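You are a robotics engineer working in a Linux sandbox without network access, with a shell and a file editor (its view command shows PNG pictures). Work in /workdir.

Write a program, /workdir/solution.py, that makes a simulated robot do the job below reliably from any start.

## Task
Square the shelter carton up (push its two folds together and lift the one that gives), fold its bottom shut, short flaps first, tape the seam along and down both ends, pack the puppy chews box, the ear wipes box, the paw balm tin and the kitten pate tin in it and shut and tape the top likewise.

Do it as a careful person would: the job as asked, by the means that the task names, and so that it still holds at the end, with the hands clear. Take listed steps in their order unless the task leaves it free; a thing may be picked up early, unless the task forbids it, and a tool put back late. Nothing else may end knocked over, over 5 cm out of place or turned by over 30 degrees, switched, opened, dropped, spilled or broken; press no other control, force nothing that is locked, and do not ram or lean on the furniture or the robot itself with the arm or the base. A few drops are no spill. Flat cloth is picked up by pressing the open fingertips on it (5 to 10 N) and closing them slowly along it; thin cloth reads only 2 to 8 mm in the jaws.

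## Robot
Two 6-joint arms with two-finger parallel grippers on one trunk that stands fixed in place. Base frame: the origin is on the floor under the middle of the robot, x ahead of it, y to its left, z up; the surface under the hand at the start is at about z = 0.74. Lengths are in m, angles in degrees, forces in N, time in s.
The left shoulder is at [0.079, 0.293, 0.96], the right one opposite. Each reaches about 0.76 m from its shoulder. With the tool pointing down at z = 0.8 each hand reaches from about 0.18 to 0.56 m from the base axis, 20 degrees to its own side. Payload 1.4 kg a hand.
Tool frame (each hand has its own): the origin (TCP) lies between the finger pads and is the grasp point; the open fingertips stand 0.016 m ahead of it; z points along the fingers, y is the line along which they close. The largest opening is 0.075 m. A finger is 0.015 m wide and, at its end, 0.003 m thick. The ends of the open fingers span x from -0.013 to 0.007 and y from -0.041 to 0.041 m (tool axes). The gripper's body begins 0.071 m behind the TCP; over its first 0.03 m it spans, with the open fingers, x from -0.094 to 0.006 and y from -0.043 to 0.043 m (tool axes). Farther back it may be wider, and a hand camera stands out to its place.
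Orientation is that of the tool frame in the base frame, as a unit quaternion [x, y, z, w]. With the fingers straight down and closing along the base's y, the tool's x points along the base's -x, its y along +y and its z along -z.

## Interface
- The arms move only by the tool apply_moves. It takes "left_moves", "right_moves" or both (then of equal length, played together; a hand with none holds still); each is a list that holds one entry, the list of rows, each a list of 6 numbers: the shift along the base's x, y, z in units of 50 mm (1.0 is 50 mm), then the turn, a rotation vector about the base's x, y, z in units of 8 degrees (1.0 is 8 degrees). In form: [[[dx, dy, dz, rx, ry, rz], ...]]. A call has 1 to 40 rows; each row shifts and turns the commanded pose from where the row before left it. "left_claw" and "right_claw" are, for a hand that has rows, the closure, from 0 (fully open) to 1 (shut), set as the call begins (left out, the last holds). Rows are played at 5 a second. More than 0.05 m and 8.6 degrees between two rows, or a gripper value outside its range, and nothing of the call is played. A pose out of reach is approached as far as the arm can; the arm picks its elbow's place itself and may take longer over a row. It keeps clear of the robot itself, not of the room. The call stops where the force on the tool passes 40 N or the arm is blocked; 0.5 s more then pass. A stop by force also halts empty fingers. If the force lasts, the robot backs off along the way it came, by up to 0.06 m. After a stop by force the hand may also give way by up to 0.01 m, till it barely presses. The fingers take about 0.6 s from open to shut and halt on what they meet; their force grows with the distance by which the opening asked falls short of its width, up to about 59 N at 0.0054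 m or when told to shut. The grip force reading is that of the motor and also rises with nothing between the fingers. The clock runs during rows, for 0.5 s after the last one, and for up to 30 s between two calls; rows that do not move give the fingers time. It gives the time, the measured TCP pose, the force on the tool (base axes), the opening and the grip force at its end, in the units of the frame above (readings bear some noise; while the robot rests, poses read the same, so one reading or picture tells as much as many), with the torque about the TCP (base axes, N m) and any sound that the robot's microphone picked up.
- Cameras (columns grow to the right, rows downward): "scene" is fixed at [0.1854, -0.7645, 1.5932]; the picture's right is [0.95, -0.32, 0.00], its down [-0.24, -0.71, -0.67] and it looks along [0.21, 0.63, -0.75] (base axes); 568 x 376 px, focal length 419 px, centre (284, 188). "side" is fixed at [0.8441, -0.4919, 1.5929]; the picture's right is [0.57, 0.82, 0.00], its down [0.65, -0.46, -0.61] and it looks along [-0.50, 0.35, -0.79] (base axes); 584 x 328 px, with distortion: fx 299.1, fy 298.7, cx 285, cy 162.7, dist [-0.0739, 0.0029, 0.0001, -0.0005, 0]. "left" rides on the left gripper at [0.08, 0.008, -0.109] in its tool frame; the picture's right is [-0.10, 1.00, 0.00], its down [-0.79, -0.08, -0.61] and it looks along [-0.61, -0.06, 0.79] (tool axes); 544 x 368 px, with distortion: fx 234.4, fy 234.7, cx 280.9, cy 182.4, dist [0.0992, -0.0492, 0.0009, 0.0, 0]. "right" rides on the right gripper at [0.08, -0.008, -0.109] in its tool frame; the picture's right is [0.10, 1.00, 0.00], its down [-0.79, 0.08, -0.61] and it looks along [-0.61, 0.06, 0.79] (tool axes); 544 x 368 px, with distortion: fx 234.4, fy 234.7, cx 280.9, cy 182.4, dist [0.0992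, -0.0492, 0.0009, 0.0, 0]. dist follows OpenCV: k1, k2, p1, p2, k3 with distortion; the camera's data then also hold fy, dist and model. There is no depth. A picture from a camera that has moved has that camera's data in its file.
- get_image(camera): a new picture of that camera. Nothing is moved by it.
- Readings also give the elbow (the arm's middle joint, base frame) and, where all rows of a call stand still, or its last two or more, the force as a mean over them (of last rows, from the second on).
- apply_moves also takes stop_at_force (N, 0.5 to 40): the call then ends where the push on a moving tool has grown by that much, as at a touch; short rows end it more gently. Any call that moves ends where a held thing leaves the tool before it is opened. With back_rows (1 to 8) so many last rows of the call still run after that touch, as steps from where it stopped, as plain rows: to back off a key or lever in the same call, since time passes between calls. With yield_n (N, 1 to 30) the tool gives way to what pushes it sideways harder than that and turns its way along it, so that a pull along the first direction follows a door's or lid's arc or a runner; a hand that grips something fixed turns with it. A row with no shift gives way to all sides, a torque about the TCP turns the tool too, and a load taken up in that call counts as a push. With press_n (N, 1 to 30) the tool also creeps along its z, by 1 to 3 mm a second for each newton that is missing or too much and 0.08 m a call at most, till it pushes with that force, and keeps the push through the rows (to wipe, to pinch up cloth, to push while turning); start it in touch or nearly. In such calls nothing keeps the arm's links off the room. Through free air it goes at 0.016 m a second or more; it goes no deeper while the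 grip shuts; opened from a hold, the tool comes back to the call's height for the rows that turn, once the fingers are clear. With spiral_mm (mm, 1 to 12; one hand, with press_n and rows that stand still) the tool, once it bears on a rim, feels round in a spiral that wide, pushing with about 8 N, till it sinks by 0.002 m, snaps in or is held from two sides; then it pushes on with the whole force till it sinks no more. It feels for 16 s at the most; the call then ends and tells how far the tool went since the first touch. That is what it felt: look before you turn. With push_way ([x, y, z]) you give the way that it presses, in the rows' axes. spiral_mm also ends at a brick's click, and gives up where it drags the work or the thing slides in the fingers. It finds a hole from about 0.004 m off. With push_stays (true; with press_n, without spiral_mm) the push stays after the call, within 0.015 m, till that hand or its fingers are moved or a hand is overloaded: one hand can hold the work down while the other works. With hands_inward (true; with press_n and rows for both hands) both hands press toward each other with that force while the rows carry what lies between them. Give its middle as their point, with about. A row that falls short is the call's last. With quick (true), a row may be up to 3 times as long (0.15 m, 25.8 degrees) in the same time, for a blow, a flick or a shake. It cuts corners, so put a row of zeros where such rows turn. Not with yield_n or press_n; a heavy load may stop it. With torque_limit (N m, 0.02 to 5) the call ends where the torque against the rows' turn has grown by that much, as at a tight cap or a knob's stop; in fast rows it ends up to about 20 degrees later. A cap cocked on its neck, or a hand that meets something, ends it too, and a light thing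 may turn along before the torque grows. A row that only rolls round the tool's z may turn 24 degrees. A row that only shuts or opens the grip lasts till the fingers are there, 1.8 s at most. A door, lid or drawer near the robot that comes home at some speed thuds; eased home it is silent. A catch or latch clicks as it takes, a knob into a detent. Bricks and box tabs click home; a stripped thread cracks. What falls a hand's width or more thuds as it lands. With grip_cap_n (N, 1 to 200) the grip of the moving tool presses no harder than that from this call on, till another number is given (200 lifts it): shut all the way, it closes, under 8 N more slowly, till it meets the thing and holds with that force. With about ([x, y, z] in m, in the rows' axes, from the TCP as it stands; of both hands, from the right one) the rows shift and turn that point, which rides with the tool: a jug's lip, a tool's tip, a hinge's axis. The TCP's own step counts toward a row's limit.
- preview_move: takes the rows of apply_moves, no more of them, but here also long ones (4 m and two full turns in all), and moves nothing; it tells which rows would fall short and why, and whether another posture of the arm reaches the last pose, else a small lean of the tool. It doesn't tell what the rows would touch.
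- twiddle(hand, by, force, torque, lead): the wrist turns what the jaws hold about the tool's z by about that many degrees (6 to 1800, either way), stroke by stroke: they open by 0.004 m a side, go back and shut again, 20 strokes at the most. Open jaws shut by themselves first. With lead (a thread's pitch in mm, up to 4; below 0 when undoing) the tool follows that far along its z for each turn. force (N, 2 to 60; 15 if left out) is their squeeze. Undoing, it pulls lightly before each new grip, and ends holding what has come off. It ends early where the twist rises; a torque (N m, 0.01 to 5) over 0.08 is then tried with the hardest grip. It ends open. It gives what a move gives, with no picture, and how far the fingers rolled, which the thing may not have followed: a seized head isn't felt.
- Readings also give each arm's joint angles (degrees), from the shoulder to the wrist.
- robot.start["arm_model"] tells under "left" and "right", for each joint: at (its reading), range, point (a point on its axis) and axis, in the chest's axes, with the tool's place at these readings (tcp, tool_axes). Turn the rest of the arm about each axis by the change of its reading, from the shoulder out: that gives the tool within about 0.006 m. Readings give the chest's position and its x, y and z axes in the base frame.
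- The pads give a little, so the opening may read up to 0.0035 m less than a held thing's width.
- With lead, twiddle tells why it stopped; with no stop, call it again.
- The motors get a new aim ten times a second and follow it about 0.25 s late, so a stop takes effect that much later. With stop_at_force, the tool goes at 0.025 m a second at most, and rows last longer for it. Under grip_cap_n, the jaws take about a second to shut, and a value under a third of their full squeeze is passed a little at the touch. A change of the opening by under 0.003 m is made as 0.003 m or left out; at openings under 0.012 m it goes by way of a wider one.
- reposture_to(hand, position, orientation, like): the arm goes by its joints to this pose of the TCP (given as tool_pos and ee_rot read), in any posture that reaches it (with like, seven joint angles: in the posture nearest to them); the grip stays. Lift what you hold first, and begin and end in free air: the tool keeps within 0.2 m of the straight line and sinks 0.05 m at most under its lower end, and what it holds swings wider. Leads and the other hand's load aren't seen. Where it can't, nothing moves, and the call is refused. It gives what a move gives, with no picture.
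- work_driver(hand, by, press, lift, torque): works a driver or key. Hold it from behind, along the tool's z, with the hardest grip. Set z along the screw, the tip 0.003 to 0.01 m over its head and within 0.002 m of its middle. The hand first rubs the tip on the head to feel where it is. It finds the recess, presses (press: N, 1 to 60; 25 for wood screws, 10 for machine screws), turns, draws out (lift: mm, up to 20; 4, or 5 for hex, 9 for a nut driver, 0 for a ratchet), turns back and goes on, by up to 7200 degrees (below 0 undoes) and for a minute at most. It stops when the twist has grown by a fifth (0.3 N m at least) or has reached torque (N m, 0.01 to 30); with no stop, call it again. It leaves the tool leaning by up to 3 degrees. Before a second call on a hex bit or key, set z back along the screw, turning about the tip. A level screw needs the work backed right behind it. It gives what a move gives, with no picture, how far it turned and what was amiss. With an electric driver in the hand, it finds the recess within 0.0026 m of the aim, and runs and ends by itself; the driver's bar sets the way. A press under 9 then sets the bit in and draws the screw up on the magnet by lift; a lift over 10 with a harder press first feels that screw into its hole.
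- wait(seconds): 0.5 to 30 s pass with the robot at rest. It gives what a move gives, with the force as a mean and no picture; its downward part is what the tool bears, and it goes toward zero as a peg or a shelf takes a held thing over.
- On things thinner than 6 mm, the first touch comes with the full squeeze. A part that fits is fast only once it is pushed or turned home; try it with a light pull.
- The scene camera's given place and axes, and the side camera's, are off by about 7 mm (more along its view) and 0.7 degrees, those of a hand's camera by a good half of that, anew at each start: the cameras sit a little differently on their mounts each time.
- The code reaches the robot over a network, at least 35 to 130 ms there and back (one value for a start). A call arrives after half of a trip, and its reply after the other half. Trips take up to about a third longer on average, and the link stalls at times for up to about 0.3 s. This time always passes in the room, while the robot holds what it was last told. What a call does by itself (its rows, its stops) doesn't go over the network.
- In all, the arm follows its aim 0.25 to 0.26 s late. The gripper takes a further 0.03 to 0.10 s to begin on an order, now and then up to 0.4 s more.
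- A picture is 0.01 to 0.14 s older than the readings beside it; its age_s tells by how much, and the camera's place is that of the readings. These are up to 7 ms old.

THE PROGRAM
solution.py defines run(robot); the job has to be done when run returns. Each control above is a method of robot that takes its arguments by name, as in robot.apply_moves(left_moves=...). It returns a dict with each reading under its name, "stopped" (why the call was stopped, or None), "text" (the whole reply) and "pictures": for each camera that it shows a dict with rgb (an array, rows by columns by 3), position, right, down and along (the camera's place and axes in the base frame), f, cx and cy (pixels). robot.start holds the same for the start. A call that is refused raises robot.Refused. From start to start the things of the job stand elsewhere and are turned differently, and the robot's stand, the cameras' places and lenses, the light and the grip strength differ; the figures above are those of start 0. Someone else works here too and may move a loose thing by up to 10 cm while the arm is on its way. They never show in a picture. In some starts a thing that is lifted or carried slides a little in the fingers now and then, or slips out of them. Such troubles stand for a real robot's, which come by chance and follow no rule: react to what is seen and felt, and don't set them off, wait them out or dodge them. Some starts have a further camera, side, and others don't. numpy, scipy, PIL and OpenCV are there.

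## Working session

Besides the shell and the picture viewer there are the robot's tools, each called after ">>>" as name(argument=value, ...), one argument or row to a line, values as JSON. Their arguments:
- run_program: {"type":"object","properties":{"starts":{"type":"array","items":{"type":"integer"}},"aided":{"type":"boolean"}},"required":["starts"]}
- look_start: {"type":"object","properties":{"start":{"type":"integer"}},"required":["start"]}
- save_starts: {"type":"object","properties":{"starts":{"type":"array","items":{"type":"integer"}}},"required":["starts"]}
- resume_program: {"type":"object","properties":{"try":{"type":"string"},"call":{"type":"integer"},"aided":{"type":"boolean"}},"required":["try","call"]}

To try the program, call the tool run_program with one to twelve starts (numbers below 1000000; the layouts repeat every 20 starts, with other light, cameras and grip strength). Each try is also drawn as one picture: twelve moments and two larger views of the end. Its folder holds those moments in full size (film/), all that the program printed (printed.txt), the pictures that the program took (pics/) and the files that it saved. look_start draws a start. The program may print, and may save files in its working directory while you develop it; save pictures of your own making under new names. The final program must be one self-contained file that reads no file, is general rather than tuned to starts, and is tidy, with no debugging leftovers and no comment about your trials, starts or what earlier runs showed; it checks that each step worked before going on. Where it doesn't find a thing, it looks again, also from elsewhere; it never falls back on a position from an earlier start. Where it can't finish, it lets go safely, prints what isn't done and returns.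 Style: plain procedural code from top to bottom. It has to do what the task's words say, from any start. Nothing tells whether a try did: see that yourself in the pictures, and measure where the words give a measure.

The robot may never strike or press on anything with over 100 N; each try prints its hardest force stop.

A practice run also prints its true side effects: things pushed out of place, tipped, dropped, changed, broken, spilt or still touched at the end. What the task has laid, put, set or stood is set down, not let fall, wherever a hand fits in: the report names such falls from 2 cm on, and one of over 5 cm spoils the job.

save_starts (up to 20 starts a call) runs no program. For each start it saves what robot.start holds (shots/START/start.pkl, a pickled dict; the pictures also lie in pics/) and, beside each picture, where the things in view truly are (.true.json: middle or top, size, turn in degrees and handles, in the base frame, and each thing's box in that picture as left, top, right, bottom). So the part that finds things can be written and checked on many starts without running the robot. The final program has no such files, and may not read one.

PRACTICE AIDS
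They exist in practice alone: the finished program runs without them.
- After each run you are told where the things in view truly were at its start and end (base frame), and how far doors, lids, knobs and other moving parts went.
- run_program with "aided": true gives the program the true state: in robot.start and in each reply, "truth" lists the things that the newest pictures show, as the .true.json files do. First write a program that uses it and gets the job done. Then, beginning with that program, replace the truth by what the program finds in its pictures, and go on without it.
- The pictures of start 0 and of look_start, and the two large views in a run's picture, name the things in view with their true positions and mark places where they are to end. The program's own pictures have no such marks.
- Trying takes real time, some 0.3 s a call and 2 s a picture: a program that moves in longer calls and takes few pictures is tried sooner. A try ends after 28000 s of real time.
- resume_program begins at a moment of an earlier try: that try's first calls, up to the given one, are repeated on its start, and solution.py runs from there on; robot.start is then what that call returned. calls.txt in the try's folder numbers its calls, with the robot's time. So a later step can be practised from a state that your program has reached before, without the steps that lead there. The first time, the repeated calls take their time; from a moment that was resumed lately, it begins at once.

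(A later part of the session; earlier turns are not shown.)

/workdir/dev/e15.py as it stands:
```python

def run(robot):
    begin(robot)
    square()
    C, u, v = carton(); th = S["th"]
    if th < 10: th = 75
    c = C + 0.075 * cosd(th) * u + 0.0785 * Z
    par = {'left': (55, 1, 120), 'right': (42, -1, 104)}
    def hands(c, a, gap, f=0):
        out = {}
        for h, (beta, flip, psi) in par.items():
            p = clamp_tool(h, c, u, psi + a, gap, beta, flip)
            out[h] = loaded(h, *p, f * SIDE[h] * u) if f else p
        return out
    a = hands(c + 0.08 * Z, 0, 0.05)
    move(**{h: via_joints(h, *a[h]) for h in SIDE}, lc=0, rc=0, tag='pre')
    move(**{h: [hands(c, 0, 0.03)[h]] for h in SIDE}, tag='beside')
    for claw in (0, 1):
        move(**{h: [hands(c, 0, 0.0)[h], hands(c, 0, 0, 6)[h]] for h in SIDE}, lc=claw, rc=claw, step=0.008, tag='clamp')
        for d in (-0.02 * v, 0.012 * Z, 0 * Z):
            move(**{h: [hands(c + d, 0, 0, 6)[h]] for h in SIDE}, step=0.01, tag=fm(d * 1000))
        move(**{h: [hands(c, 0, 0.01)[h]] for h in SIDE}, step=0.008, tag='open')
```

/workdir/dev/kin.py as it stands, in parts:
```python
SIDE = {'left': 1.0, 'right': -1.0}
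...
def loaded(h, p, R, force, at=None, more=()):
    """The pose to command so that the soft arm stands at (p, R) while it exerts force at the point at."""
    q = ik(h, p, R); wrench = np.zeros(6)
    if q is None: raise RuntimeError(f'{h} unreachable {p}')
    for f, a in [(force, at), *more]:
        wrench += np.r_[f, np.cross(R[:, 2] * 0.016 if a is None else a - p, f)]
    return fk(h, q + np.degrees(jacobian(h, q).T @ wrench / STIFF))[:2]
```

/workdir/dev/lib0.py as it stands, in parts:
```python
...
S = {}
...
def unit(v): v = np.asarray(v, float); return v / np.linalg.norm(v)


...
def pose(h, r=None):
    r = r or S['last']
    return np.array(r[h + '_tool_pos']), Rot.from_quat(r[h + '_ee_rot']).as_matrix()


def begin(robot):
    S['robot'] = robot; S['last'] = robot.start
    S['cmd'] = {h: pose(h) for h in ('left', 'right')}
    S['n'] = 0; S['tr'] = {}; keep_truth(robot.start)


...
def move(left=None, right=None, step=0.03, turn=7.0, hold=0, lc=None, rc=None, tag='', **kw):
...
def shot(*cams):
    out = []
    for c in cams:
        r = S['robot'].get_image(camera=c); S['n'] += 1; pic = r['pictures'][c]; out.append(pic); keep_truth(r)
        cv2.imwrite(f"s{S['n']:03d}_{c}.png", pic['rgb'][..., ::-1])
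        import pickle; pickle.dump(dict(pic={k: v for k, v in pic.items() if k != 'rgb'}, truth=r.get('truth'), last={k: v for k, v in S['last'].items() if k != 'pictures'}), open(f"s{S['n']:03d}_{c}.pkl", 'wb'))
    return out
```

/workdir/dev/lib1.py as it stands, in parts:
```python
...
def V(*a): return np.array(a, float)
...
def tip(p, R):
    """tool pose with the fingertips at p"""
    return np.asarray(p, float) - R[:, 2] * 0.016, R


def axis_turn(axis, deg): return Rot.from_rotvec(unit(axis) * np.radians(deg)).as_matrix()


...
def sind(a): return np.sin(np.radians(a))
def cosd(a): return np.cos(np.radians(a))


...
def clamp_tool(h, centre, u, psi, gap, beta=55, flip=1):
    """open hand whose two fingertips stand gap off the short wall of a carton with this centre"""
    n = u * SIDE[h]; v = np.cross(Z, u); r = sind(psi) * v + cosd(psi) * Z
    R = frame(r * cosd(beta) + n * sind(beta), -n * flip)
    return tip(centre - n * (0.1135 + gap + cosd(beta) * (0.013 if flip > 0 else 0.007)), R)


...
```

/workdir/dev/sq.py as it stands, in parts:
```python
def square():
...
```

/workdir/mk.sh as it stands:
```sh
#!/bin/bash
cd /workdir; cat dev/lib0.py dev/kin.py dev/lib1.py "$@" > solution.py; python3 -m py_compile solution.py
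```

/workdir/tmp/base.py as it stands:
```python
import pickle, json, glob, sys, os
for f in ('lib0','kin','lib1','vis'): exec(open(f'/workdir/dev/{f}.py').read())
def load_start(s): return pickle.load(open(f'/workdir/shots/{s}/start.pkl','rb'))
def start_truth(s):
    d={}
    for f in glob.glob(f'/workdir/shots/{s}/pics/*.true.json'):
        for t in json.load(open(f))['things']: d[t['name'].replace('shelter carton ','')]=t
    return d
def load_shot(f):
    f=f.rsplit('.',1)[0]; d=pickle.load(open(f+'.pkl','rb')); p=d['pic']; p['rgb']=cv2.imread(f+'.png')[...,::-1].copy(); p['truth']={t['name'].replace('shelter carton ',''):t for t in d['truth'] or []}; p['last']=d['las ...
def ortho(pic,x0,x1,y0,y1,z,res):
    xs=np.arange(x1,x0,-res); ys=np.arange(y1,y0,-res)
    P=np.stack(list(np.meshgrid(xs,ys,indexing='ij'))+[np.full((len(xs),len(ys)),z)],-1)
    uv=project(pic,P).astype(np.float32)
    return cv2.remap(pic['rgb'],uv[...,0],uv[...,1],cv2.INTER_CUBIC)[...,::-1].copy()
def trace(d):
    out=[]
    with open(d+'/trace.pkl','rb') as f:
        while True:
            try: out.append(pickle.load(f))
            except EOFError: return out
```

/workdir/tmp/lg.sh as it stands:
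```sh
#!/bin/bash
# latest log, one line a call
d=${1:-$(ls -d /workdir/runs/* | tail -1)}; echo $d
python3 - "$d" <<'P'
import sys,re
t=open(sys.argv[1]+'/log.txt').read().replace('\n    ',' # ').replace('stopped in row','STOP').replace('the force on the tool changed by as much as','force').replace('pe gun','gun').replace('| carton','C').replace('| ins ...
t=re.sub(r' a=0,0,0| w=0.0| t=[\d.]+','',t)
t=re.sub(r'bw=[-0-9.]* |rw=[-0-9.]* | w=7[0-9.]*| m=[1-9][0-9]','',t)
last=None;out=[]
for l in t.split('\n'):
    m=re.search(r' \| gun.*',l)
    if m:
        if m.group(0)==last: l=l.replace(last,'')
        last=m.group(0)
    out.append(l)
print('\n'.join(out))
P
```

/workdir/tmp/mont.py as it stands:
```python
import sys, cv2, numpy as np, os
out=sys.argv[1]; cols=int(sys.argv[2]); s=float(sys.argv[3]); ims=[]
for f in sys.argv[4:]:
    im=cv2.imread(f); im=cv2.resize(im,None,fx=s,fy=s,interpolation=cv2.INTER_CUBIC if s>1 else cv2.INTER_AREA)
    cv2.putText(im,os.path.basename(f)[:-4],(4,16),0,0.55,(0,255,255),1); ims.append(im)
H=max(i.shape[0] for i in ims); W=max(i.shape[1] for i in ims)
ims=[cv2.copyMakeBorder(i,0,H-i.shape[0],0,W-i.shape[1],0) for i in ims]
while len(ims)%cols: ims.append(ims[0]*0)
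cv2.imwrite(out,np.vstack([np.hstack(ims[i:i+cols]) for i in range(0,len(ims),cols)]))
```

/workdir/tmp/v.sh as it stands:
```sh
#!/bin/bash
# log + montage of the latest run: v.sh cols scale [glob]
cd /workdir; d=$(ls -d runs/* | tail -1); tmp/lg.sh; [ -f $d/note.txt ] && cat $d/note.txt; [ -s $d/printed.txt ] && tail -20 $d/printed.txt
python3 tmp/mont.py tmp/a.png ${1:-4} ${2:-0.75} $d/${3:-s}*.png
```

```bash
cd /workdir && sed -i 's/for claw in (0, 1):/for claw in (0, 0):/; s/\[hands(c, 0, 0.01)\[h\]\]/[hands(c, 0, 0.025)[h]]/' dev/e15.py && ./mk.sh dev/sq.py dev/e15.py; python3 tmp/dry.py 13
```

```text
dry ok; min margin 5.0
```

>>> run_program(
  starts=[13],
  aided=true,
)

```text
start 13: the program ran to its end; ended at 58 s after 29 calls; force stops 0; side effects: none; picture: runs/030_start13/film.png
truly, at the start (base frame, m): shelter carton middle [0.405, -0.136, 0.742], turned -86.0 degrees; puppy chews box middle [0.353, 0.031, 0.757], turned -100.0 degrees; shelter carton inside top [0.361, -0.139, 0.818], turned -86.0 degrees; ear wipes box middle [0.434, 0.219, 0.753], turned -98.0 degrees; paw balm tin middle [0.369, 0.136, 0.755], turned 14.0 degrees; kitten pate tin middle [0.464, 0.13, 0.757], turned -68.0 degrees; shelter carton left bottom flap middle [0.318, -0.107, 0.748], turned to 0.0 degrees (shut 90.0, open 0.0); shelter carton front bottom flap middle [0.317, -0.142, 0.742], turned to 0.0 degrees (shut 90.0, open 0.0); shelter carton left wall middle [0.403, -0.101, 0.748], turned to 2.0 degrees (shut 90.0, open 0.0); keeper cap middle [0.291, 0.468, 0.749], turned -93.0 degrees; treat tube middle [0.278, 0.326, 0.781], turned -83.0 degrees; shelter carton back bottom flap middle [0.327, -0.292, 0.751], turned to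 0.0 degrees (shut 90.0, open 0.0); shelter carton left top flap middle [0.487, -0.095, 0.748], turned to 0.0 degrees (shut 90.0, open 0.0); shelter carton front top flap middle [0.494, -0.13, 0.742], turned to 0.0 degrees (shut 90.0, open 0.0); treat tube middle [0.388, 0.329, 0.781], turned -80.0 degrees; shelter carton back wall middle [0.415, -0.286, 0.751], turned to 178.0 degrees (shut 90.0, open 0.0)
truly, at the end (base frame, m): shelter carton middle [0.41, -0.168, 0.742], turned -86.0 degrees; puppy chews box middle [0.353, 0.031, 0.757], turned -100.0 degrees; shelter carton inside top [0.366, -0.171, 0.818], turned -86.0 degrees; ear wipes box middle [0.434, 0.219, 0.753], turned -98.0 degrees; paw balm tin middle [0.369, 0.136, 0.755], turned 14.0 degrees; kitten pate tin middle [0.464, 0.13, 0.757], turned -68.0 degrees; shelter carton right wall middle [0.418, -0.292, 0.817], turned to 80.4 degrees (shut 90.0, open 0.0); shelter carton left wall middle [0.404, -0.069, 0.818], turned to 80.4 degrees (shut 90.0, open 0.0); shelter carton right bottom flap middle [0.333, -0.297, 0.817], turned to 0.0 degrees (shut 90.0, open 0.0); shelter carton left bottom flap middle [0.319, -0.074, 0.818], turned to -0.0 degrees (shut 90.0, open 0.0); shelter carton right top flap middle [0.503, -0.286, 0.817], turned to 0.0 degrees (shut 90.0, open 0.0); shelter carton left top flap middle [0.488, -0.063, 0.818], turned to -0.0 degrees (shut 90.0, open 0.0); shelter carton back wall middle [0.412, -0.193, 0.893], turned to 99.6 degrees (shut 90.0, open 0.0); shelter carton back bottom flap middle [0.323, -0.198, 0.893], turned to 0.0 degrees (shut 90.0, open 0.0); shelter carton back top flap middle [0.5, -0.187, 0.893], turned to 0.0 degrees (shut 90.0, open 0.0); shelter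 carton front bottom flap middle [0.321, -0.174, 0.742], turned to 0.2 degrees (shut 90.0, open 0.0)
truly, parts that move: shelter carton left bottom flap turns from 90 (shut) to 0 (open) degrees: 0 at the start, 0 to 0 on the way, -0 at the end; shelter carton front bottom flap turns from 90 (shut) to 0 (open) degrees: 0 at the start, 0 to 0.2 on the way, 0.2 at the end; shelter carton left wall turns from 90 (shut) to 0 (open) degrees: 2 at the start, 2 to 135 on the way, 80.4 at the end; shelter carton back bottom flap turns from 90 (shut) to 0 (open) degrees: 0 at the start, 0 to 0 on the way, 0 at the end; shelter carton left top flap turns from 90 (shut) to 0 (open) degrees: 0 at the start, 0 to 0 on the way, -0 at the end; shelter carton front top flap turns from 90 (shut) to 0 (open) degrees: 0 at the start, 0 to 0 on the way, 0 at the end; shelter carton back wall turns from 90 (shut) to 0 (open) degrees: 178 at the start, 45 to 178 on the way, 99.6 at the end; shelter carton right wall turns from 90 (shut) to 0 (open) degrees: 2 at the start, 2 to 135 on the way, 80.4 at the end
```

```bash
cd /workdir && tmp/lg.sh | tail -11
```

```text
[20] clamp  | l 395,-43,825 e=5,10,-7 a=1,0,3 F=-1,7,0 | r 402,-302,822 e=6,-4,-3 a=-1,1,-2 F=0,-6,0 #  th=87.3 C 415,-171,819 y-85 p-0 r0
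[21] -20,-1,0  | l 376,-43,825 e=5,10,-7 a=1,0,3 F=0,6,0 m=9 | r 383,-302,822 e=6,-3,-3 a=-1,1,-2 F=1,-6,-1 #  th=88.0 C 394,-172,819 y-86 p-0 r-0
[22] 0,0,12  | l 394,-42,833 e=4,10,-11 a=1,1,3 F=0,5,-2 | r 401,-301,833 e=4,-3,-3 a=0,1,-2 F=0,-4,-1 #  th=90.2 C 409,-171,823 y-88 p-1 r-2
[23] 0,0,0  | l 395,-43,824 e=5,10,-8 a=1,1,3 F=-1,5,1 | r 401,-301,823 e=4,-3,-2 a=0,1,-2 F=0,-5,0 #  th=89.2 C 410,-172,819 y-88 p-0 r-0
[24] open  | l 395,-16,819 e=0,0,-4 F=0,-1,0 m=9 | r 406,-328,822 e=1,1,1 F=0,1,-1 #  th=80.5 C 410,-183,817 y-88 p0 r-0
[25] clamp  | l 394,-43,824 e=4,10,-8 a=1,0,3 F=-1,6,-2 | r 402,-301,822 e=5,-3,-2 a=-1,1,-2 F=-1,-4,0 #  th=86.5 C 412,-171,821 y-86 p-1 r1
[26] -20,-1,0  | l 376,-43,823 e=6,10,-9 a=2,0,3 F=0,4,0 | r 382,-302,821 e=5,-3,-4 a=-1,1,-2 F=1,-4,0 #  th=86.5 C 394,-171,821 y-87 p0 r1
[27] 0,0,12  | l 393,-42,832 e=3,11,-12 a=2,1,3 F=0,6,-1 | r 401,-300,833 e=4,-3,-3 a=0,1,-2 F=0,-5,0 #  th=86.5 C 409,-170,829 y-87 p-1 r1
[28] 0,0,0  | l 394,-42,823 e=4,11,-9 a=2,1,3 F=-1,7,2 | r 402,-301,823 e=5,-3,-1 a=-1,1,-2 F=0,-7,0 #  th=87.9 C 412,-170,819 y-87 p-0 r0
[29] open  | l 394,-16,820 e=-1,0,-3 F=0,0,-1 m=9 | r 406,-328,821 e=2,1,0 F=0,1,0 #  th=80.4 C 411,-180,817 y-86 p-0 r-0
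```

```bash
cd /workdir
cat > dev/e12.py <<'E'

def run(robot):
    begin(robot)
    shot('scene')
    c, Rb = S['box']; u = unit(Rb[:, 0] * [1, 1, 0]); c = V(c[0], c[1], 0.8185)
    at = lambda a: V(c[0], c[1], 0.74 + 0.1265 * sind(a) + 0.0785 * cosd(a) + (0.016 if 0 < a < 90 else 0))
    par = {'left': (55, 1, 120), 'right': (42, -1, 100)}
    def hands(c, a, gap, f=0):
        out = {}
        for h, (beta, flip, psi) in par.items():
            p = clamp_tool(h, c, u, psi + a, gap, beta, flip)
            out[h] = loaded(h, *p, f * SIDE[h] * u + (0.6 * Z if f else 0)) if f else p
        return out
    go = lambda way, **kw: move(**{h: [hands(*w)[h] for w in way] for h in SIDE}, **kw)
    go([(c, 0, 0.025), (c, 0, 0), (c, 0, 0, 7)], step=0.008, tag='clamp')
    go([(c + 0.016 * Z, 0, 0, 7)] + [(at(a), a, 0, 7) for a in (10, 20, 30, 45)], step=0.015, turn=5, tag='lift')
    shot('scene')
    go([(at(a), a, 0, 7) for a in (60, 70, 80, 89)], step=0.015, turn=5, tag='turn')
    go([(at(90) - 0.002 * Z, 90, 0, 7)], step=0.005, tag='down')
    shot('scene')
    go([(at(90), 90, 0), (at(90), 90, 0.03)], step=0.008, tag='open')
    shot('scene', 'left', 'right')
E
./mk.sh dev/e12.py; python3 tmp/dry.py runs/030_start13 29
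```

```text
dry ok; min margin 1.0
```

>>> resume_program(
  try="030_start13",
  call=29,
  aided=true,
)

```text
start 13: the program ran to its end; ended at 72 s after 11 calls; force stops 0; side effects: shelter carton left top is still touched; picture: runs/031_start13/film.png
truly, at the start (base frame, m): shelter carton middle [0.405, -0.136, 0.742], turned -86.0 degrees; puppy chews box middle [0.353, 0.031, 0.757], turned -100.0 degrees; shelter carton inside top [0.361, -0.139, 0.818], turned -86.0 degrees; ear wipes box middle [0.434, 0.219, 0.753], turned -98.0 degrees; paw balm tin middle [0.369, 0.136, 0.755], turned 14.0 degrees; kitten pate tin middle [0.464, 0.13, 0.757], turned -68.0 degrees; shelter carton left bottom flap middle [0.318, -0.107, 0.748], turned to 0.0 degrees (shut 90.0, open 0.0); shelter carton front bottom flap middle [0.317, -0.142, 0.742], turned to 0.0 degrees (shut 90.0, open 0.0); shelter carton left wall middle [0.403, -0.101, 0.748], turned to 2.0 degrees (shut 90.0, open 0.0); keeper cap middle [0.291, 0.468, 0.749], turned -93.0 degrees; treat tube middle [0.278, 0.326, 0.781], turned -83.0 degrees; shelter carton back bottom flap middle [0.327, -0.292, 0.751], turned to 0.0 degrees (shut 90.0, open 0.0); shelter carton left top flap middle [0.487, -0.095, 0.748], turned to 0.0 degrees (shut 90.0, open 0.0); shelter carton front top flap middle [0.494, -0.13, 0.742], turned to 0.0 degrees (shut 90.0, open 0.0); treat tube middle [0.388, 0.329, 0.781], turned -80.0 degrees; shelter carton back wall middle [0.415, -0.286, 0.751], turned to 178.0 degrees (shut 90.0, open 0.0)
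truly, at the end (base frame, m): puppy chews box middle [0.331, 0.08, 0.757], turned -80.0 degrees; shelter carton inside top [0.343, -0.059, 0.818], turned -80.0 degrees; ear wipes box middle [0.434, 0.219, 0.753], turned -98.0 degrees; paw balm tin middle [0.369, 0.14, 0.755], turned 12.0 degrees; kitten pate tin middle [0.464, 0.13, 0.757], turned -68.0 degrees; shelter carton left wall middle [0.377, 0.006, 0.798], turned to 45.4 degrees (shut 90.0, open 0.0); shelter carton left top flap middle [0.46, 0.022, 0.798], turned to -0.0 degrees (shut 90.0, open 0.0); shelter carton back wall middle [0.406, -0.155, 0.852], turned to 134.6 degrees (shut 90.0, open 0.0); shelter carton left bottom flap middle [0.293, -0.009, 0.798], turned to -0.0 degrees (shut 90.0, open 0.0); shelter carton back top flap middle [0.493, -0.139, 0.852], turned to 1.1 degrees (shut 90.0, open 0.0); shelter carton right wall middle [0.416, -0.213, 0.796], turned to 45.4 degrees (shut 90.0, open 0.0); shelter carton front top flap middle [0.474, -0.035, 0.742], turned to 0.8 degrees (shut 90.0, open 0.0); shelter carton right bottom flap middle [0.333, -0.228, 0.796], turned to 0.0 degrees (shut 90.0, open 0.0); shelter carton back bottom flap middle [0.318, -0.171, 0.852], turned to 0.1 degrees (shut 90.0, open 0.0); shelter carton front bottom flap middle [0.3, -0.067, 0.742], turned to 0.6 degrees (shut 90.0, open 0.0); shelter carton right top flap middle [0.5, -0.197, 0.796], turned to 0.0 degrees (shut 90.0, open 0.0)
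truly, parts that move: shelter carton left bottom flap turns from 90 (shut) to 0 (open) degrees: 0 at the start, 0 to 0 on the way, -0 at the end; shelter carton front bottom flap turns from 90 (shut) to 0 (open) degrees: 0 at the start, 0 to 0.6 on the way, 0.6 at the end; shelter carton left wall turns from 90 (shut) to 0 (open) degrees: 2 at the start, 2 to 135 on the way, 45.4 at the end; shelter carton back bottom flap turns from 90 (shut) to 0 (open) degrees: 0 at the start, 0 to 0.1 on the way, 0.1 at the end; shelter carton left top flap turns from 90 (shut) to 0 (open) degrees: 0 at the start, 0 to 0 on the way, -0 at the end; shelter carton front top flap turns from 90 (shut) to 0 (open) degrees: 0 at the start, 0 to 0.9 on the way, 0.8 at the end; shelter carton back wall turns from 90 (shut) to 0 (open) degrees: 178 at the start, 45 to 178 on the way, 134.6 at the end; shelter carton right wall turns from 90 (shut) to 0 (open) degrees: 2 at the start, 2 to 135 on the way, 45.4 at the end
```

```bash
cd /workdir && tmp/v.sh 3 0.75
```

```text
/workdir/runs/031_start13
[2] clamp  | l 393,-50,828 e=5,12,-9 a=2,1,3 F=1,5,-2 | r 404,-308,821 e=5,-6,-3 a=-1,1,-2 F=1,-5,-2 #  th=88.5 C 410,-178,819 y-87 p-0 r-0
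[3] lift  | l 401,-62,928 e=1,0,2 F=-1,0,1 | r 406,-301,920 e=-1,0,1 F=-1,1,0 #  th=73.0 C 391,-152,815 y-89 p0 r-0
[5] turn  | l 411,-59,905 e=1,-3,5 a=-1,-1,0 F=-1,0,0 | r 419,-299,908 e=-1,1,2 F=0,0,0 m=2 #  th=67.2 C 391,-159,813 y-88 p-0 r-0
[6] down  | l 413,-62,889 e=3,-5,8 a=-2,-2,-1 F=0,-2,1 | r 421,-298,891 e=1,1,4 a=1,0,0 F=0,1,2 m=3 #  th=53.6 C 392,-148,804 y-88 p-0 r0
[8] open  | l 408,-21,878 e=3,-4,4 a=-2,-1,-1 F=1,-2,2 | r 423,-339,879 e=0,1,0 F=-1,0,0 m=1 #  th=45.4 C 396,-103,797 y-80 p0 r0
```

View /workdir/tmp/a.png

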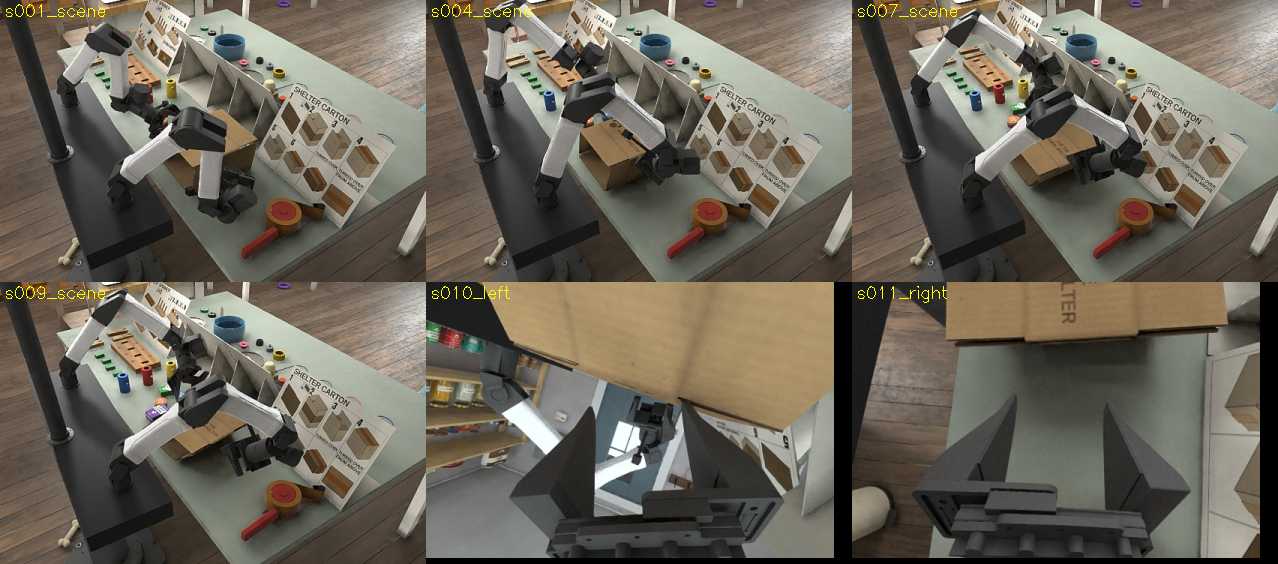

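```bash
cd /workdir && sed -n 29,33p runs/031_start13/calls.txt; cat > dev/e13.py <<'E'

def run(robot):
    begin(robot)
    c = V(0.410, -0.180, 0.8185); u = V(cosd(86), -sind(86), 0); v = np.cross(Z, u)
    par = {'left': (55, 1, 120), 'right': (42, -1, 100)}
    def hands(d, f, tl, tr):
        out = {}
        for h, (beta, flip, psi) in par.items():
            p, R = clamp_tool(h, c + d, u, psi, 0, beta, flip); t = p + R[:, 2] * 0.016
            out[h] = [loaded(h, *tip(t, axis_turn(v, tl if h == 'left' else tr) @ R), f * SIDE[h] * u)]
        return out
    for f, tl, tr, claw in [(7, 0, 0, 0), (7, 0, 0, 0.15), (7, 7, 7, 0), (7, -7, -7, 0), (7, 7, -7, 0), (3, 0, 0, 0), (11, 0, 0, 0)]:
        move(**hands(0 * v, f, tl, tr), lc=claw, rc=claw, step=0.01, tag=f'SET {f} {tl} {tr} {claw}')
        move(**hands(-0.012 * v, f, tl, tr), step=0.006, tag='slide')
E
./mk.sh dev/e13.py; python3 tmp/dry.py runs/031_start13 2
```

```text
29 57.9 s apply_moves
30 58.1 s get_image
31 60.5 s apply_moves
32 64.2 s apply_moves
33 64.4 s get_imageTraceback (most recent call last):
  File "/workdir/tmp/dry.py", line 29, in <module>
    g=runpy.run_path('/workdir/solution.py'); g['run'](Mock(st))
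                                              ~~~~~~~~^^^^^^^^^^
  File "/workdir/solution.py", line 322, in run
    move(**hands(0 * v, f, tl, tr), lc=claw, rc=claw, step=0.01, tag=f'SET {f} {tl} {tr} {claw}')
    ~~~~^^^^^^^^^^^^^^^^^^^^^^^^^^^^^^^^^^^^^^^^^^^^^^^^^^^^^^^^^^^^^^^^^^^^^^^^^^^^^^^^^^^^^^^^^
  File "/workdir/solution.py", line 77, in move
    if margin(h, p, R) < 0.5: raise RuntimeError(f'{tag} {h} unreachable {p} {ik(h,p,R)}')
                              ^^^^^^^^^^^^^^^^^^^^^^^^^^^^^^^^^^^^^^^^^^^^^^^^^^^^^^^^^^^^
RuntimeError: SET 7 7 7 0 right unreachable [ 0.3986 -0.3029  0.8203] [-30.8804  61.5397 135.6226 -93.7991   9.0635  89.1376]
```

```bash
cd /workdir && sed -i "s/(42, -1, 100)/(42, -1, 110)/; s/(7, 7, 7, 0), (7, -7, -7, 0), (7, 7, -7, 0)/(7, 5, 5, 0), (7, -6, -6, 0), (7, 6, -6, 0)/" dev/e13.py; ./mk.sh dev/e13.py; python3 tmp/dry.py runs/031_start13 2 2>&1 | tail -1
```

```text
RuntimeError: slide left unreachable [ 0.3729 -0.0601  0.8307] [ 50.494   46.5217 140.9442 -88.0074  80.9492 -62.4567]
```

```bash
cd /workdir && sed -i "s/(55, 1, 120)/(55, 1, 126)/" dev/e13.py; ./mk.sh dev/e13.py; python3 tmp/dry.py runs/031_start13 2 2>&1 | tail -1
```

```text
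dry ok; min margin 7.0
```

>>> resume_program(
  try="031_start13",
  call=30,
  aided=true,
)

```text
start 13: the program ran to its end; ended at 74 s after 14 calls; force stops 0; side effects: shelter carton right is still touched; shelter carton left is still touched; picture: runs/032_start13/film.png
truly, at the start (base frame, m): shelter carton middle [0.405, -0.136, 0.742], turned -86.0 degrees; puppy chews box middle [0.353, 0.031, 0.757], turned -100.0 degrees; shelter carton inside top [0.361, -0.139, 0.818], turned -86.0 degrees; ear wipes box middle [0.434, 0.219, 0.753], turned -98.0 degrees; paw balm tin middle [0.369, 0.136, 0.755], turned 14.0 degrees; kitten pate tin middle [0.464, 0.13, 0.757], turned -68.0 degrees; shelter carton left bottom flap middle [0.318, -0.107, 0.748], turned to 0.0 degrees (shut 90.0, open 0.0); shelter carton front bottom flap middle [0.317, -0.142, 0.742], turned to 0.0 degrees (shut 90.0, open 0.0); shelter carton left wall middle [0.403, -0.101, 0.748], turned to 2.0 degrees (shut 90.0, open 0.0); keeper cap middle [0.291, 0.468, 0.749], turned -93.0 degrees; treat tube middle [0.278, 0.326, 0.781], turned -83.0 degrees; shelter carton back bottom flap middle [0.327, -0.292, 0.751], turned to 0.0 degrees (shut 90.0, open 0.0); shelter carton left top flap middle [0.487, -0.095, 0.748], turned to 0.0 degrees (shut 90.0, open 0.0); shelter carton front top flap middle [0.494, -0.13, 0.742], turned to 0.0 degrees (shut 90.0, open 0.0); treat tube middle [0.388, 0.329, 0.781], turned -80.0 degrees; shelter carton back wall middle [0.415, -0.286, 0.751], turned to 178.0 degrees (shut 90.0, open 0.0)
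truly, at the end (base frame, m): shelter carton middle [0.401, -0.173, 0.786], turned -76.0 degrees; puppy chews box middle [0.353, 0.031, 0.757], turned -100.0 degrees; ear wipes box middle [0.434, 0.219, 0.753], turned -98.0 degrees; paw balm tin middle [0.369, 0.136, 0.755], turned 14.0 degrees; kitten pate tin middle [0.464, 0.13, 0.757], turned -68.0 degrees; shelter carton left wall middle [0.382, -0.08, 0.822], turned to 60.8 degrees (shut 90.0, open 0.0); shelter carton left bottom flap middle [0.3, -0.099, 0.826], turned to -0.0 degrees (shut 90.0, open 0.0); shelter carton right bottom flap middle [0.349, -0.301, 0.906], turned to 0.0 degrees (shut 90.0, open 0.0); shelter carton right wall middle [0.432, -0.282, 0.902], turned to 60.8 degrees (shut 90.0, open 0.0); shelter carton left top flap middle [0.465, -0.061, 0.817], turned to -0.0 degrees (shut 90.0, open 0.0); shelter carton front bottom flap middle [0.315, -0.192, 0.79], turned to 0.2 degrees (shut 90.0, open 0.0); shelter carton right top flap middle [0.515, -0.264, 0.898], turned to 0.0 degrees (shut 90.0, open 0.0); shelter carton back bottom flap middle [0.326, -0.209, 0.942], turned to 0.0 degrees (shut 90.0, open 0.0); shelter carton back wall middle [0.413, -0.189, 0.938], turned to 119.2 degrees (shut 90.0, open 0.0); shelter carton front top flap middle [0.488, -0.153, 0.782], turned to 1.3 degrees (shut 90.0, open 0.0); shelter carton back top flap middle [0.5, -0.17, 0.933], turned to 0.0 degrees (shut 90.0, open 0.0)
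truly, parts that move: shelter carton left bottom flap turns from 90 (shut) to 0 (open) degrees: 0 at the start, 0 to 0 on the way, -0 at the end; shelter carton front bottom flap turns from 90 (shut) to 0 (open) degrees: 0 at the start, 0 to 0.2 on the way, 0.2 at the end; shelter carton left wall turns from 90 (shut) to 0 (open) degrees: 2 at the start, 2 to 80.4 on the way, 60.8 at the end; shelter carton back bottom flap turns from 90 (shut) to 0 (open) degrees: 0 at the start, 0 to 0 on the way, 0 at the end; shelter carton left top flap turns from 90 (shut) to 0 (open) degrees: 0 at the start, 0 to 0 on the way, -0 at the end; shelter carton front top flap turns from 90 (shut) to 0 (open) degrees: 0 at the start, 0 to 1.3 on the way, 1.3 at the end; shelter carton back wall turns from 90 (shut) to 0 (open) degrees: 178 at the start, 99.6 to 178 on the way, 119.2 at the end; shelter carton right wall turns from 90 (shut) to 0 (open) degrees: 80.4 at the start, 60.6 to 80.4 on the way, 60.8 at the end
```

```bash
cd /workdir && tmp/lg.sh
```

```text
/workdir/runs/032_start13
[1] SET 7 0 0 0  | l 391,-55,832 e=4,6,-4 a=2,0,2 F=1,2,-2 | r 404,-306,824 e=3,-3,-3 a=-1,1,-1 F=1,-2,-2 #  th=72.7 C 421,-178,843 y-81 p-1 r12
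[2] slide  | l 377,-58,832 e=1,4,-4 a=2,0,1 F=0,1,0 | r 390,-305,824 e=1,-2,-3 a=-1,1,-1 F=0,-1,-1 #  th=68.2 C 410,-179,847 y-79 p-1 r15
[3] SET 7 0 0 0.15  | l 387,-57,832 e=0,4,-4 a=1,0,1 F=0,2,-1 w=64.0 | r 402,-304,826 e=0,-1,-1 a=-1,0,0 F=1,-2,0 w=63.4 #  th=67.5 C 424,-177,850 y-78 p-2 r16
[4] slide  | l 376,-58,831 e=1,4,-5 a=2,1,1 F=0,0,-2 w=64.0 | r 392,-305,825 e=2,-2,-2 a=-1,1,0 F=0,0,1 w=63.4 #  th=67.5 C 413,-177,846 y-78 p-0 r15
[5] SET 7 5 5 0  | l 388,-60,837 e=-1,3,-1 a=0,0,1 F=-2,2,1 | r 403,-306,825 e=1,-2,-1 a=-1,0,-1 F=0,-2,0 #  th=66.5 C 413,-182,843 y-79 p-0 r13
[6] slide  | l 377,-62,837 e=1,2,-2 a=1,0,1 F=-1,2,1 | r 390,-307,824 e=1,-2,-2 a=-1,0,0 F=1,-1,0 #  th=66.2 C 411,-181,844 y-80 p0 r14
[7] SET 7 -6 -6 0  | l 387,-58,832 e=1,2,-1 a=1,0,0 F=-1,2,1 m=9 | r 401,-303,828 e=0,-2,-1 F=0,-1,0 #  th=65.4 C 424,-174,857 y-75 p0 r21
[8] slide  | l 376,-58,832 e=2,2,-1 a=1,0,0 F=1,1,-1 m=8 | r 390,-305,828 e=2,-3,-1 F=0,-1,-1 #  th=65.5 C 412,-175,855 y-76 p0 r20
[9] SET 7 6 -6 0  | l 389,-61,837 e=1,3,-2 a=1,0,1 F=0,1,-1 | r 401,-303,828 e=0,-2,0 F=0,-1,0 #  th=61.4 C 410,-180,853 y-82 p0 r19
[10] slide  | l 377,-62,837 e=1,2,-2 a=1,0,1 F=0,1,1 | r 390,-303,827 e=1,-1,-2 a=-1,1,0 F=0,-1,-1 #  th=60.6 C 410,-180,854 y-82 p0 r19
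[11] SET 3 0 0 0  | l 392,-51,828 e=1,2,-1 a=1,0,0 F=0,2,1 | r 405,-309,823 e=0,-2,-2 a=-1,1,-1 F=0,-2,1 #  th=74.1 C 418,-176,834 y-77 p0 r8
[12] slide  | l 380,-51,827 e=1,3,-2 a=1,0,1 F=0,1,-2 | r 394,-309,823 e=1,-1,-2 a=-1,1,0 F=1,-2,0 #  th=76.2 C 414,-175,832 y-79 p-0 r7
[13] SET 11 0 0 0  | l 383,-65,837 e=0,4,-6 a=1,1,1 F=-1,2,0 | r 397,-300,828 e=0,-2,-1 a=0,0,-1 F=1,-2,-2 #  th=61.8 C 415,-181,863 y-78 p-3 r22
[14] slide  | l 372,-66,837 e=0,4,-6 a=1,1,0 F=0,2,-2 | r 386,-301,828 e=0,-1,-2 a=0,1,0 F=2,-1,-1 #  th=61.0 C 408,-181,861 y-76 p-3 r21
```

```bash
cd /workdir
cat > dev/e13.py <<'E'

def run(robot):
    begin(robot)
    u = V(0, -1, 0); v = V(1, 0, 0)
    base = {h: pose(h) for h in SIDE}
    go = lambda d, f, **kw: move(**{h: [loaded(h, base[h][0] + d, base[h][1], f * SIDE[h] * u)] for h in SIDE}, step=0.005, **kw)
    for claw, f in ((0, 3), (0.15, 3), (0.4, 3), (0.7, 3), (0.9, 3)):
        go(-0.012 * v, f, lc=claw, rc=claw, tag=f'{claw} in')
        go(0 * v, f, tag='out')
E
./mk.sh dev/e13.py; python3 tmp/dry.py runs/022_start13 5 | tail -1
```

```text
dry ok; min margin 11.0
```

>>> resume_program(
  try="022_start13",
  call=42,
  aided=true,
)

```text
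start 13: the program ran to its end; ended at 82 s after 10 calls; force stops 0; side effects: shelter carton right is still touched; shelter carton left is still touched; picture: runs/033_start13/film.png
truly, at the start (base frame, m): shelter carton middle [0.405, -0.136, 0.742], turned -86.0 degrees; puppy chews box middle [0.353, 0.031, 0.757], turned -100.0 degrees; shelter carton inside top [0.361, -0.139, 0.818], turned -86.0 degrees; ear wipes box middle [0.434, 0.219, 0.753], turned -98.0 degrees; paw balm tin middle [0.369, 0.136, 0.755], turned 14.0 degrees; kitten pate tin middle [0.464, 0.13, 0.757], turned -68.0 degrees; shelter carton left bottom flap middle [0.318, -0.107, 0.748], turned to 0.0 degrees (shut 90.0, open 0.0); shelter carton front bottom flap middle [0.317, -0.142, 0.742], turned to 0.0 degrees (shut 90.0, open 0.0); shelter carton left wall middle [0.403, -0.101, 0.748], turned to 2.0 degrees (shut 90.0, open 0.0); keeper cap middle [0.291, 0.468, 0.749], turned -93.0 degrees; treat tube middle [0.278, 0.326, 0.781], turned -83.0 degrees; shelter carton back bottom flap middle [0.327, -0.292, 0.751], turned to 0.0 degrees (shut 90.0, open 0.0); shelter carton left top flap middle [0.487, -0.095, 0.748], turned to 0.0 degrees (shut 90.0, open 0.0); shelter carton front top flap middle [0.494, -0.13, 0.742], turned to 0.0 degrees (shut 90.0, open 0.0); treat tube middle [0.388, 0.329, 0.781], turned -80.0 degrees; shelter carton back wall middle [0.415, -0.286, 0.751], turned to 178.0 degrees (shut 90.0, open 0.0)
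truly, at the end (base frame, m): shelter carton middle [0.403, -0.144, 0.767], turned -90.0 degrees; puppy chews box middle [0.353, 0.031, 0.757], turned -100.0 degrees; ear wipes box middle [0.434, 0.219, 0.753], turned -98.0 degrees; paw balm tin middle [0.369, 0.136, 0.755], turned 14.0 degrees; kitten pate tin middle [0.464, 0.13, 0.757], turned -68.0 degrees; shelter carton right wall middle [0.407, -0.284, 0.857], turned to 55.4 degrees (shut 90.0, open 0.0); shelter carton left wall middle [0.406, -0.064, 0.818], turned to 55.4 degrees (shut 90.0, open 0.0); shelter carton right bottom flap middle [0.322, -0.283, 0.861], turned to -0.0 degrees (shut 90.0, open 0.0); shelter carton left bottom flap middle [0.321, -0.064, 0.822], turned to 0.0 degrees (shut 90.0, open 0.0); shelter carton left top flap middle [0.491, -0.064, 0.814], turned to 0.0 degrees (shut 90.0, open 0.0); shelter carton right top flap middle [0.492, -0.284, 0.853], turned to -0.0 degrees (shut 90.0, open 0.0); shelter carton back wall middle [0.41, -0.204, 0.908], turned to 124.6 degrees (shut 90.0, open 0.0); shelter carton back bottom flap middle [0.321, -0.204, 0.912], turned to 0.0 degrees (shut 90.0, open 0.0); shelter carton front bottom flap middle [0.314, -0.143, 0.772], turned to 0.5 degrees (shut 90.0, open 0.0); shelter carton back top flap middle [0.498, -0.204, 0.904], turned to 0.0 degrees (shut 90.0, open 0.0); shelter carton front top flap middle [0.492, -0.144, 0.763], turned to 0.1 degrees (shut 90.0, open 0.0)
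truly, parts that move: shelter carton left bottom flap turns from 90 (shut) to 0 (open) degrees: 0 at the start, 0 to 0 on the way, 0 at the end; shelter carton front bottom flap turns from 90 (shut) to 0 (open) degrees: 0 at the start, 0 to 0.5 on the way, 0.5 at the end; shelter carton left wall turns from 90 (shut) to 0 (open) degrees: 2 at the start, 2 to 89.9 on the way, 55.4 at the end; shelter carton back bottom flap turns from 90 (shut) to 0 (open) degrees: 0 at the start, 0 to 0 on the way, 0 at the end; shelter carton left top flap turns from 90 (shut) to 0 (open) degrees: 0 at the start, 0 to 0 on the way, 0 at the end; shelter carton front top flap turns from 90 (shut) to 0 (open) degrees: 0 at the start, 0 to 0.1 on the way, 0.1 at the end; shelter carton back wall turns from 90 (shut) to 0 (open) degrees: 178 at the start, 90.1 to 178 on the way, 124.6 at the end; shelter carton right wall turns from 90 (shut) to 0 (open) degrees: 89.4 at the start, 55.2 to 89.9 on the way, 55.4 at the end
```

```bash
cd /workdir && tmp/lg.sh; python3 - <<'E'
exec(open('tmp/base.py').read())
for e in trace(sorted(glob.glob('runs/*'))[-1]): print(e['tag'],e['r']['left_ft_torque'],e['r']['right_ft_torque'],e['r']['left_grip_force'],e['r']['right_grip_force'])
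E
```

```text
/workdir/runs/033_start13
[1] 0 in  | l 391,-44,840 e=3,4,-5 a=1,0,2 F=2,9,-1 | r 382,-300,828 e=4,-3,-2 a=0,0,-1 F=1,-8,0 #  th=89.7 C 407,-173,819 y-92 p0 r-0
[2] out  | l 404,-44,842 e=4,5,-3 a=1,0,2 F=0,9,1 | r 394,-300,830 e=3,-3,0 a=0,-1,-1 F=-1,-9,0 #  th=89.9 C 408,-173,819 y-91 p0 r-0
[3] 0.15 in  | l 391,-44,840 e=3,5,-5 a=1,0,2 F=2,9,-1 w=64.0 | r 383,-300,829 e=5,-2,-1 a=0,0,-1 F=1,-8,-1 w=63.4 #  th=89.6 C 408,-173,819 y-91 p0 r-0
[4] out  | l 404,-45,842 e=3,4,-3 a=1,0,2 F=0,10,-1 w=64.0 | r 394,-300,829 e=4,-3,-1 a=-1,0,-1 F=0,-9,-1 w=63.4 #  th=89.8 C 409,-173,819 y-91 p0 r-0
[5] 0.4 in  | l 392,-44,840 e=3,4,-5 a=1,0,2 F=0,8,-1 w=45.1 | r 383,-300,828 e=5,-2,-3 a=-1,0,-1 F=0,-10,-1 w=44.5 #  th=89.5 C 409,-173,819 y-91 p0 r-0
[6] out  | l 404,-44,842 e=4,4,-2 a=1,0,2 F=-1,10,0 w=45.1 | r 394,-300,829 e=3,-3,-1 a=-1,-1,-1 F=0,-10,1 w=44.5 #  th=89.5 C 409,-173,819 y-91 p0 r-0
[7] 0.7 in  | l 392,-44,841 e=3,4,-4 a=1,0,2 F=0,9,0 w=23.0 | r 383,-300,827 e=5,-3,-3 a=-1,-1,-1 F=0,-9,-1 w=22.4 m=9 #  th=88.9 C 409,-173,819 y-91 p0 r-0
[8] out  | l 403,-45,842 e=3,4,-2 a=1,0,2 F=0,10,1 w=23.0 | r 394,-300,829 e=3,-3,-1 a=-1,-1,-1 F=0,-9,0 w=22.4 m=8 #  th=88.7 C 409,-173,819 y-90 p0 r-0
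[9] 0.9 in  | l 384,-57,848 e=-4,-8,4 a=-1,0,-2 F=0,1,-2 w=8.0 | r 376,-294,831 e=-3,4,1 a=0,-1,2 F=1,-1,-2 #  th=57.4 C 397,-174,837 y-90 p-2 r10
[10] out  | l 395,-59,852 e=-6,-10,8 a=-2,-1,-3 F=0,1,0 w=8.0 | r 386,-293,832 e=-5,4,2 a=0,-1,2 F=0,-2,1 #  th=55.2 C 406,-174,838 y-90 p-3 r10

0 in [-0.03, -0.03, 0.09] [0.22, 0.05, -0.15] 0.0 0.0
out [-0.02, -0.02, 0.07] [0.18, 0.04, -0.05] 0.0 0.0
0.15 in [-0.04, 0.03, 0.02] [0.18, 0.0, -0.14] 0.1 0.0
out [-0.02, -0.02, 0.06] [0.2, 0.03, -0.07] 0.0 0.0
0.4 in [-0.04, -0.02, 0.05] [0.25, 0.06, -0.08] 0.0 0.1
out [-0.06, 0.0, 0.05] [0.2, 0.0, -0.02] 0.1 0.0
0.7 in [0.02, 0.01, 0.02] [0.09, 0.04, -0.11] 0.1 0.1
out [0.06, 0.0, 0.01] [0.12, -0.02, -0.08] 0.1 0.1
0.9 in [0.04, 0.0, 0.01] [0.01, 0.02, -0.07] 0.0 0.0
out [0.0, 0.03, -0.04] [0.0, 0.01, 0.02] 0.3 0.0
```

```bash
cd /workdir && cat > dev/e13.py <<'E'

def run(robot):
    begin(robot)
    u = V(cosd(87), -sind(87), 0); v = np.cross(Z, u)
    base = {h: pose(h) for h in SIDE}
    def go(d, f, tl, **kw):
        w = {}
        for h, (p, R) in base.items():
            w[h] = [loaded(h, *tip(p + R[:, 2] * 0.016 + d, axis_turn(v, tl) @ R), f * SIDE[h] * u)]
        move(**w, step=0.005, **kw)
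    for f, tl in ((3, 0), (6, 0), (9, 0), (9, -3), (9, -6)):
        go(-0.010 * v, f, tl, tag=f'{f} {tl} in')
        go(0.002 * v, f, tl, tag='out')
E
./mk.sh dev/e13.py; python3 tmp/dry.py runs/029_start33 18 | tail -1
```

```text
Traceback (most recent call last):
  File "/workdir/tmp/dry.py", line 29, in <module>
    g=runpy.run_path('/workdir/solution.py'); g['run'](Mock(st))
                                              ~~~~~~~~^^^^^^^^^^
  File "/workdir/solution.py", line 321, in run
    go(-0.010 * v, f, tl, tag=f'{f} {tl} in')
    ~~^^^^^^^^^^^^^^^^^^^^^^^^^^^^^^^^^^^^^^^
  File "/workdir/solution.py", line 319, in go
    move(**w, step=0.005, **kw)
    ~~~~^^^^^^^^^^^^^^^^^^^^^^^
  File "/workdir/solution.py", line 77, in move
    if margin(h, p, R) < 0.5: raise RuntimeError(f'{tag} {h} unreachable {p} {ik(h,p,R)}')
                              ^^^^^^^^^^^^^^^^^^^^^^^^^^^^^^^^^^^^^^^^^^^^^^^^^^^^^^^^^^^^
RuntimeError: 9 -6 in left unreachable [ 0.3824 -0.0557  0.8336] [ 46.8538  46.3496 140.4746 -87.5325  73.8825 -64.5071]
```

```bash
cd /workdir && sed -i 's/(9, -3), (9, -6))/(9, -2), (9, -4))/; s/go(-0.010 \* v/go(-0.004 * v/; s/go(0.002 \* v/go(0.008 * v/' dev/e13.py; ./mk.sh dev/e13.py; python3 tmp/dry.py runs/029_start33 18 | tail -1
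```

```text
dry ok; min margin 2.0
```

>>> resume_program(
  try="029_start33",
  call=18,
  aided=true,
)

```text
start 33: the program ran to its end; ended at 55 s after 10 calls; force stops 0; side effects: shelter carton right is still touched; shelter carton left is still touched; picture: runs/034_start33/film.png
truly, at the start (base frame, m): puppy chews box middle [0.353, 0.031, 0.757], turned -100.0 degrees; shelter carton inside top [0.361, -0.139, 0.818], turned -86.0 degrees; ear wipes box middle [0.434, 0.219, 0.753], turned -98.0 degrees; paw balm tin middle [0.369, 0.136, 0.755], turned 14.0 degrees; kitten pate tin middle [0.464, 0.13, 0.757], turned -68.0 degrees; shelter carton left bottom flap middle [0.318, -0.107, 0.748], turned to 0.0 degrees (shut 90.0, open 0.0); keeper cap middle [0.291, 0.468, 0.749], turned -93.0 degrees; shelter carton front bottom flap middle [0.317, -0.142, 0.742], turned to 0.0 degrees (shut 90.0, open 0.0); spinner base middle [0.421, 0.582, 0.756], turned -86.0 degrees; shelter carton left wall middle [0.403, -0.101, 0.748], turned to 2.0 degrees (shut 90.0, open 0.0); treat tube middle [0.388, 0.329, 0.781], turned -80.0 degrees; treat tube middle [0.278, 0.326, 0.781], turned -83.0 degrees; shelter carton back bottom flap middle [0.327, -0.292, 0.751], turned to 0.0 degrees (shut 90.0, open 0.0); shelter carton left top flap middle [0.487, -0.095, 0.748], turned to 0.0 degrees (shut 90.0, open 0.0); shelter carton front top flap middle [0.494, -0.13, 0.742], turned to 0.0 degrees (shut 90.0, open 0.0); shelter carton back wall middle [0.415, -0.286, 0.751], turned to 178.0 degrees (shut 90.0, open 0.0)
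truly, at the end (base frame, m): shelter carton middle [0.415, -0.167, 0.801], turned -78.0 degrees; puppy chews box middle [0.353, 0.031, 0.757], turned -100.0 degrees; shelter carton inside top [0.363, -0.135, 0.865], turned -78.0 degrees; ear wipes box middle [0.434, 0.219, 0.753], turned -98.0 degrees; paw balm tin middle [0.369, 0.136, 0.755], turned 14.0 degrees; kitten pate tin middle [0.464, 0.13, 0.757], turned -68.0 degrees; shelter carton left wall middle [0.397, -0.081, 0.818], turned to 51.3 degrees (shut 90.0, open 0.0); shelter carton left bottom flap middle [0.314, -0.098, 0.818], turned to 0.0 degrees (shut 90.0, open 0.0); shelter carton left top flap middle [0.48, -0.064, 0.818], turned to 0.0 degrees (shut 90.0, open 0.0); shelter carton right bottom flap middle [0.352, -0.283, 0.936], turned to -0.0 degrees (shut 90.0, open 0.0); shelter carton right wall middle [0.435, -0.266, 0.936], turned to 51.3 degrees (shut 90.0, open 0.0); shelter carton front bottom flap middle [0.328, -0.185, 0.801], turned to 0.4 degrees (shut 90.0, open 0.0); shelter carton front top flap middle [0.502, -0.149, 0.801], turned to 0.2 degrees (shut 90.0, open 0.0); shelter carton back wall middle [0.418, -0.18, 0.953], turned to 128.7 degrees (shut 90.0, open 0.0); shelter carton back bottom flap middle [0.331, -0.198, 0.953], turned to 0.0 degrees (shut 90.0, open 0.0); shelter carton right top flap middle [0.518, -0.249, 0.936], turned to -0.0 degrees (shut 90.0, open 0.0)
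truly, parts that move: shelter carton left bottom flap turns from 90 (shut) to 0 (open) degrees: 0 at the start, 0 to 0 on the way, 0 at the end; shelter carton front bottom flap turns from 90 (shut) to 0 (open) degrees: 0 at the start, 0 to 0.4 on the way, 0.4 at the end; shelter carton left wall turns from 90 (shut) to 0 (open) degrees: 2 at the start, 2 to 135 on the way, 51.3 at the end; shelter carton back bottom flap turns from 90 (shut) to 0 (open) degrees: 0 at the start, 0 to 0 on the way, 0 at the end; shelter carton left top flap turns from 90 (shut) to 0 (open) degrees: 0 at the start, 0 to 0 on the way, 0 at the end; shelter carton front top flap turns from 90 (shut) to 0 (open) degrees: 0 at the start, 0 to 0.2 on the way, 0.2 at the end; shelter carton back wall turns from 90 (shut) to 0 (open) degrees: 178 at the start, 45 to 178 on the way, 128.7 at the end; shelter carton back top flap turns from 90 (shut) to 0 (open) degrees: 0 at the start, 0 to 0 on the way, 0 at the end
```

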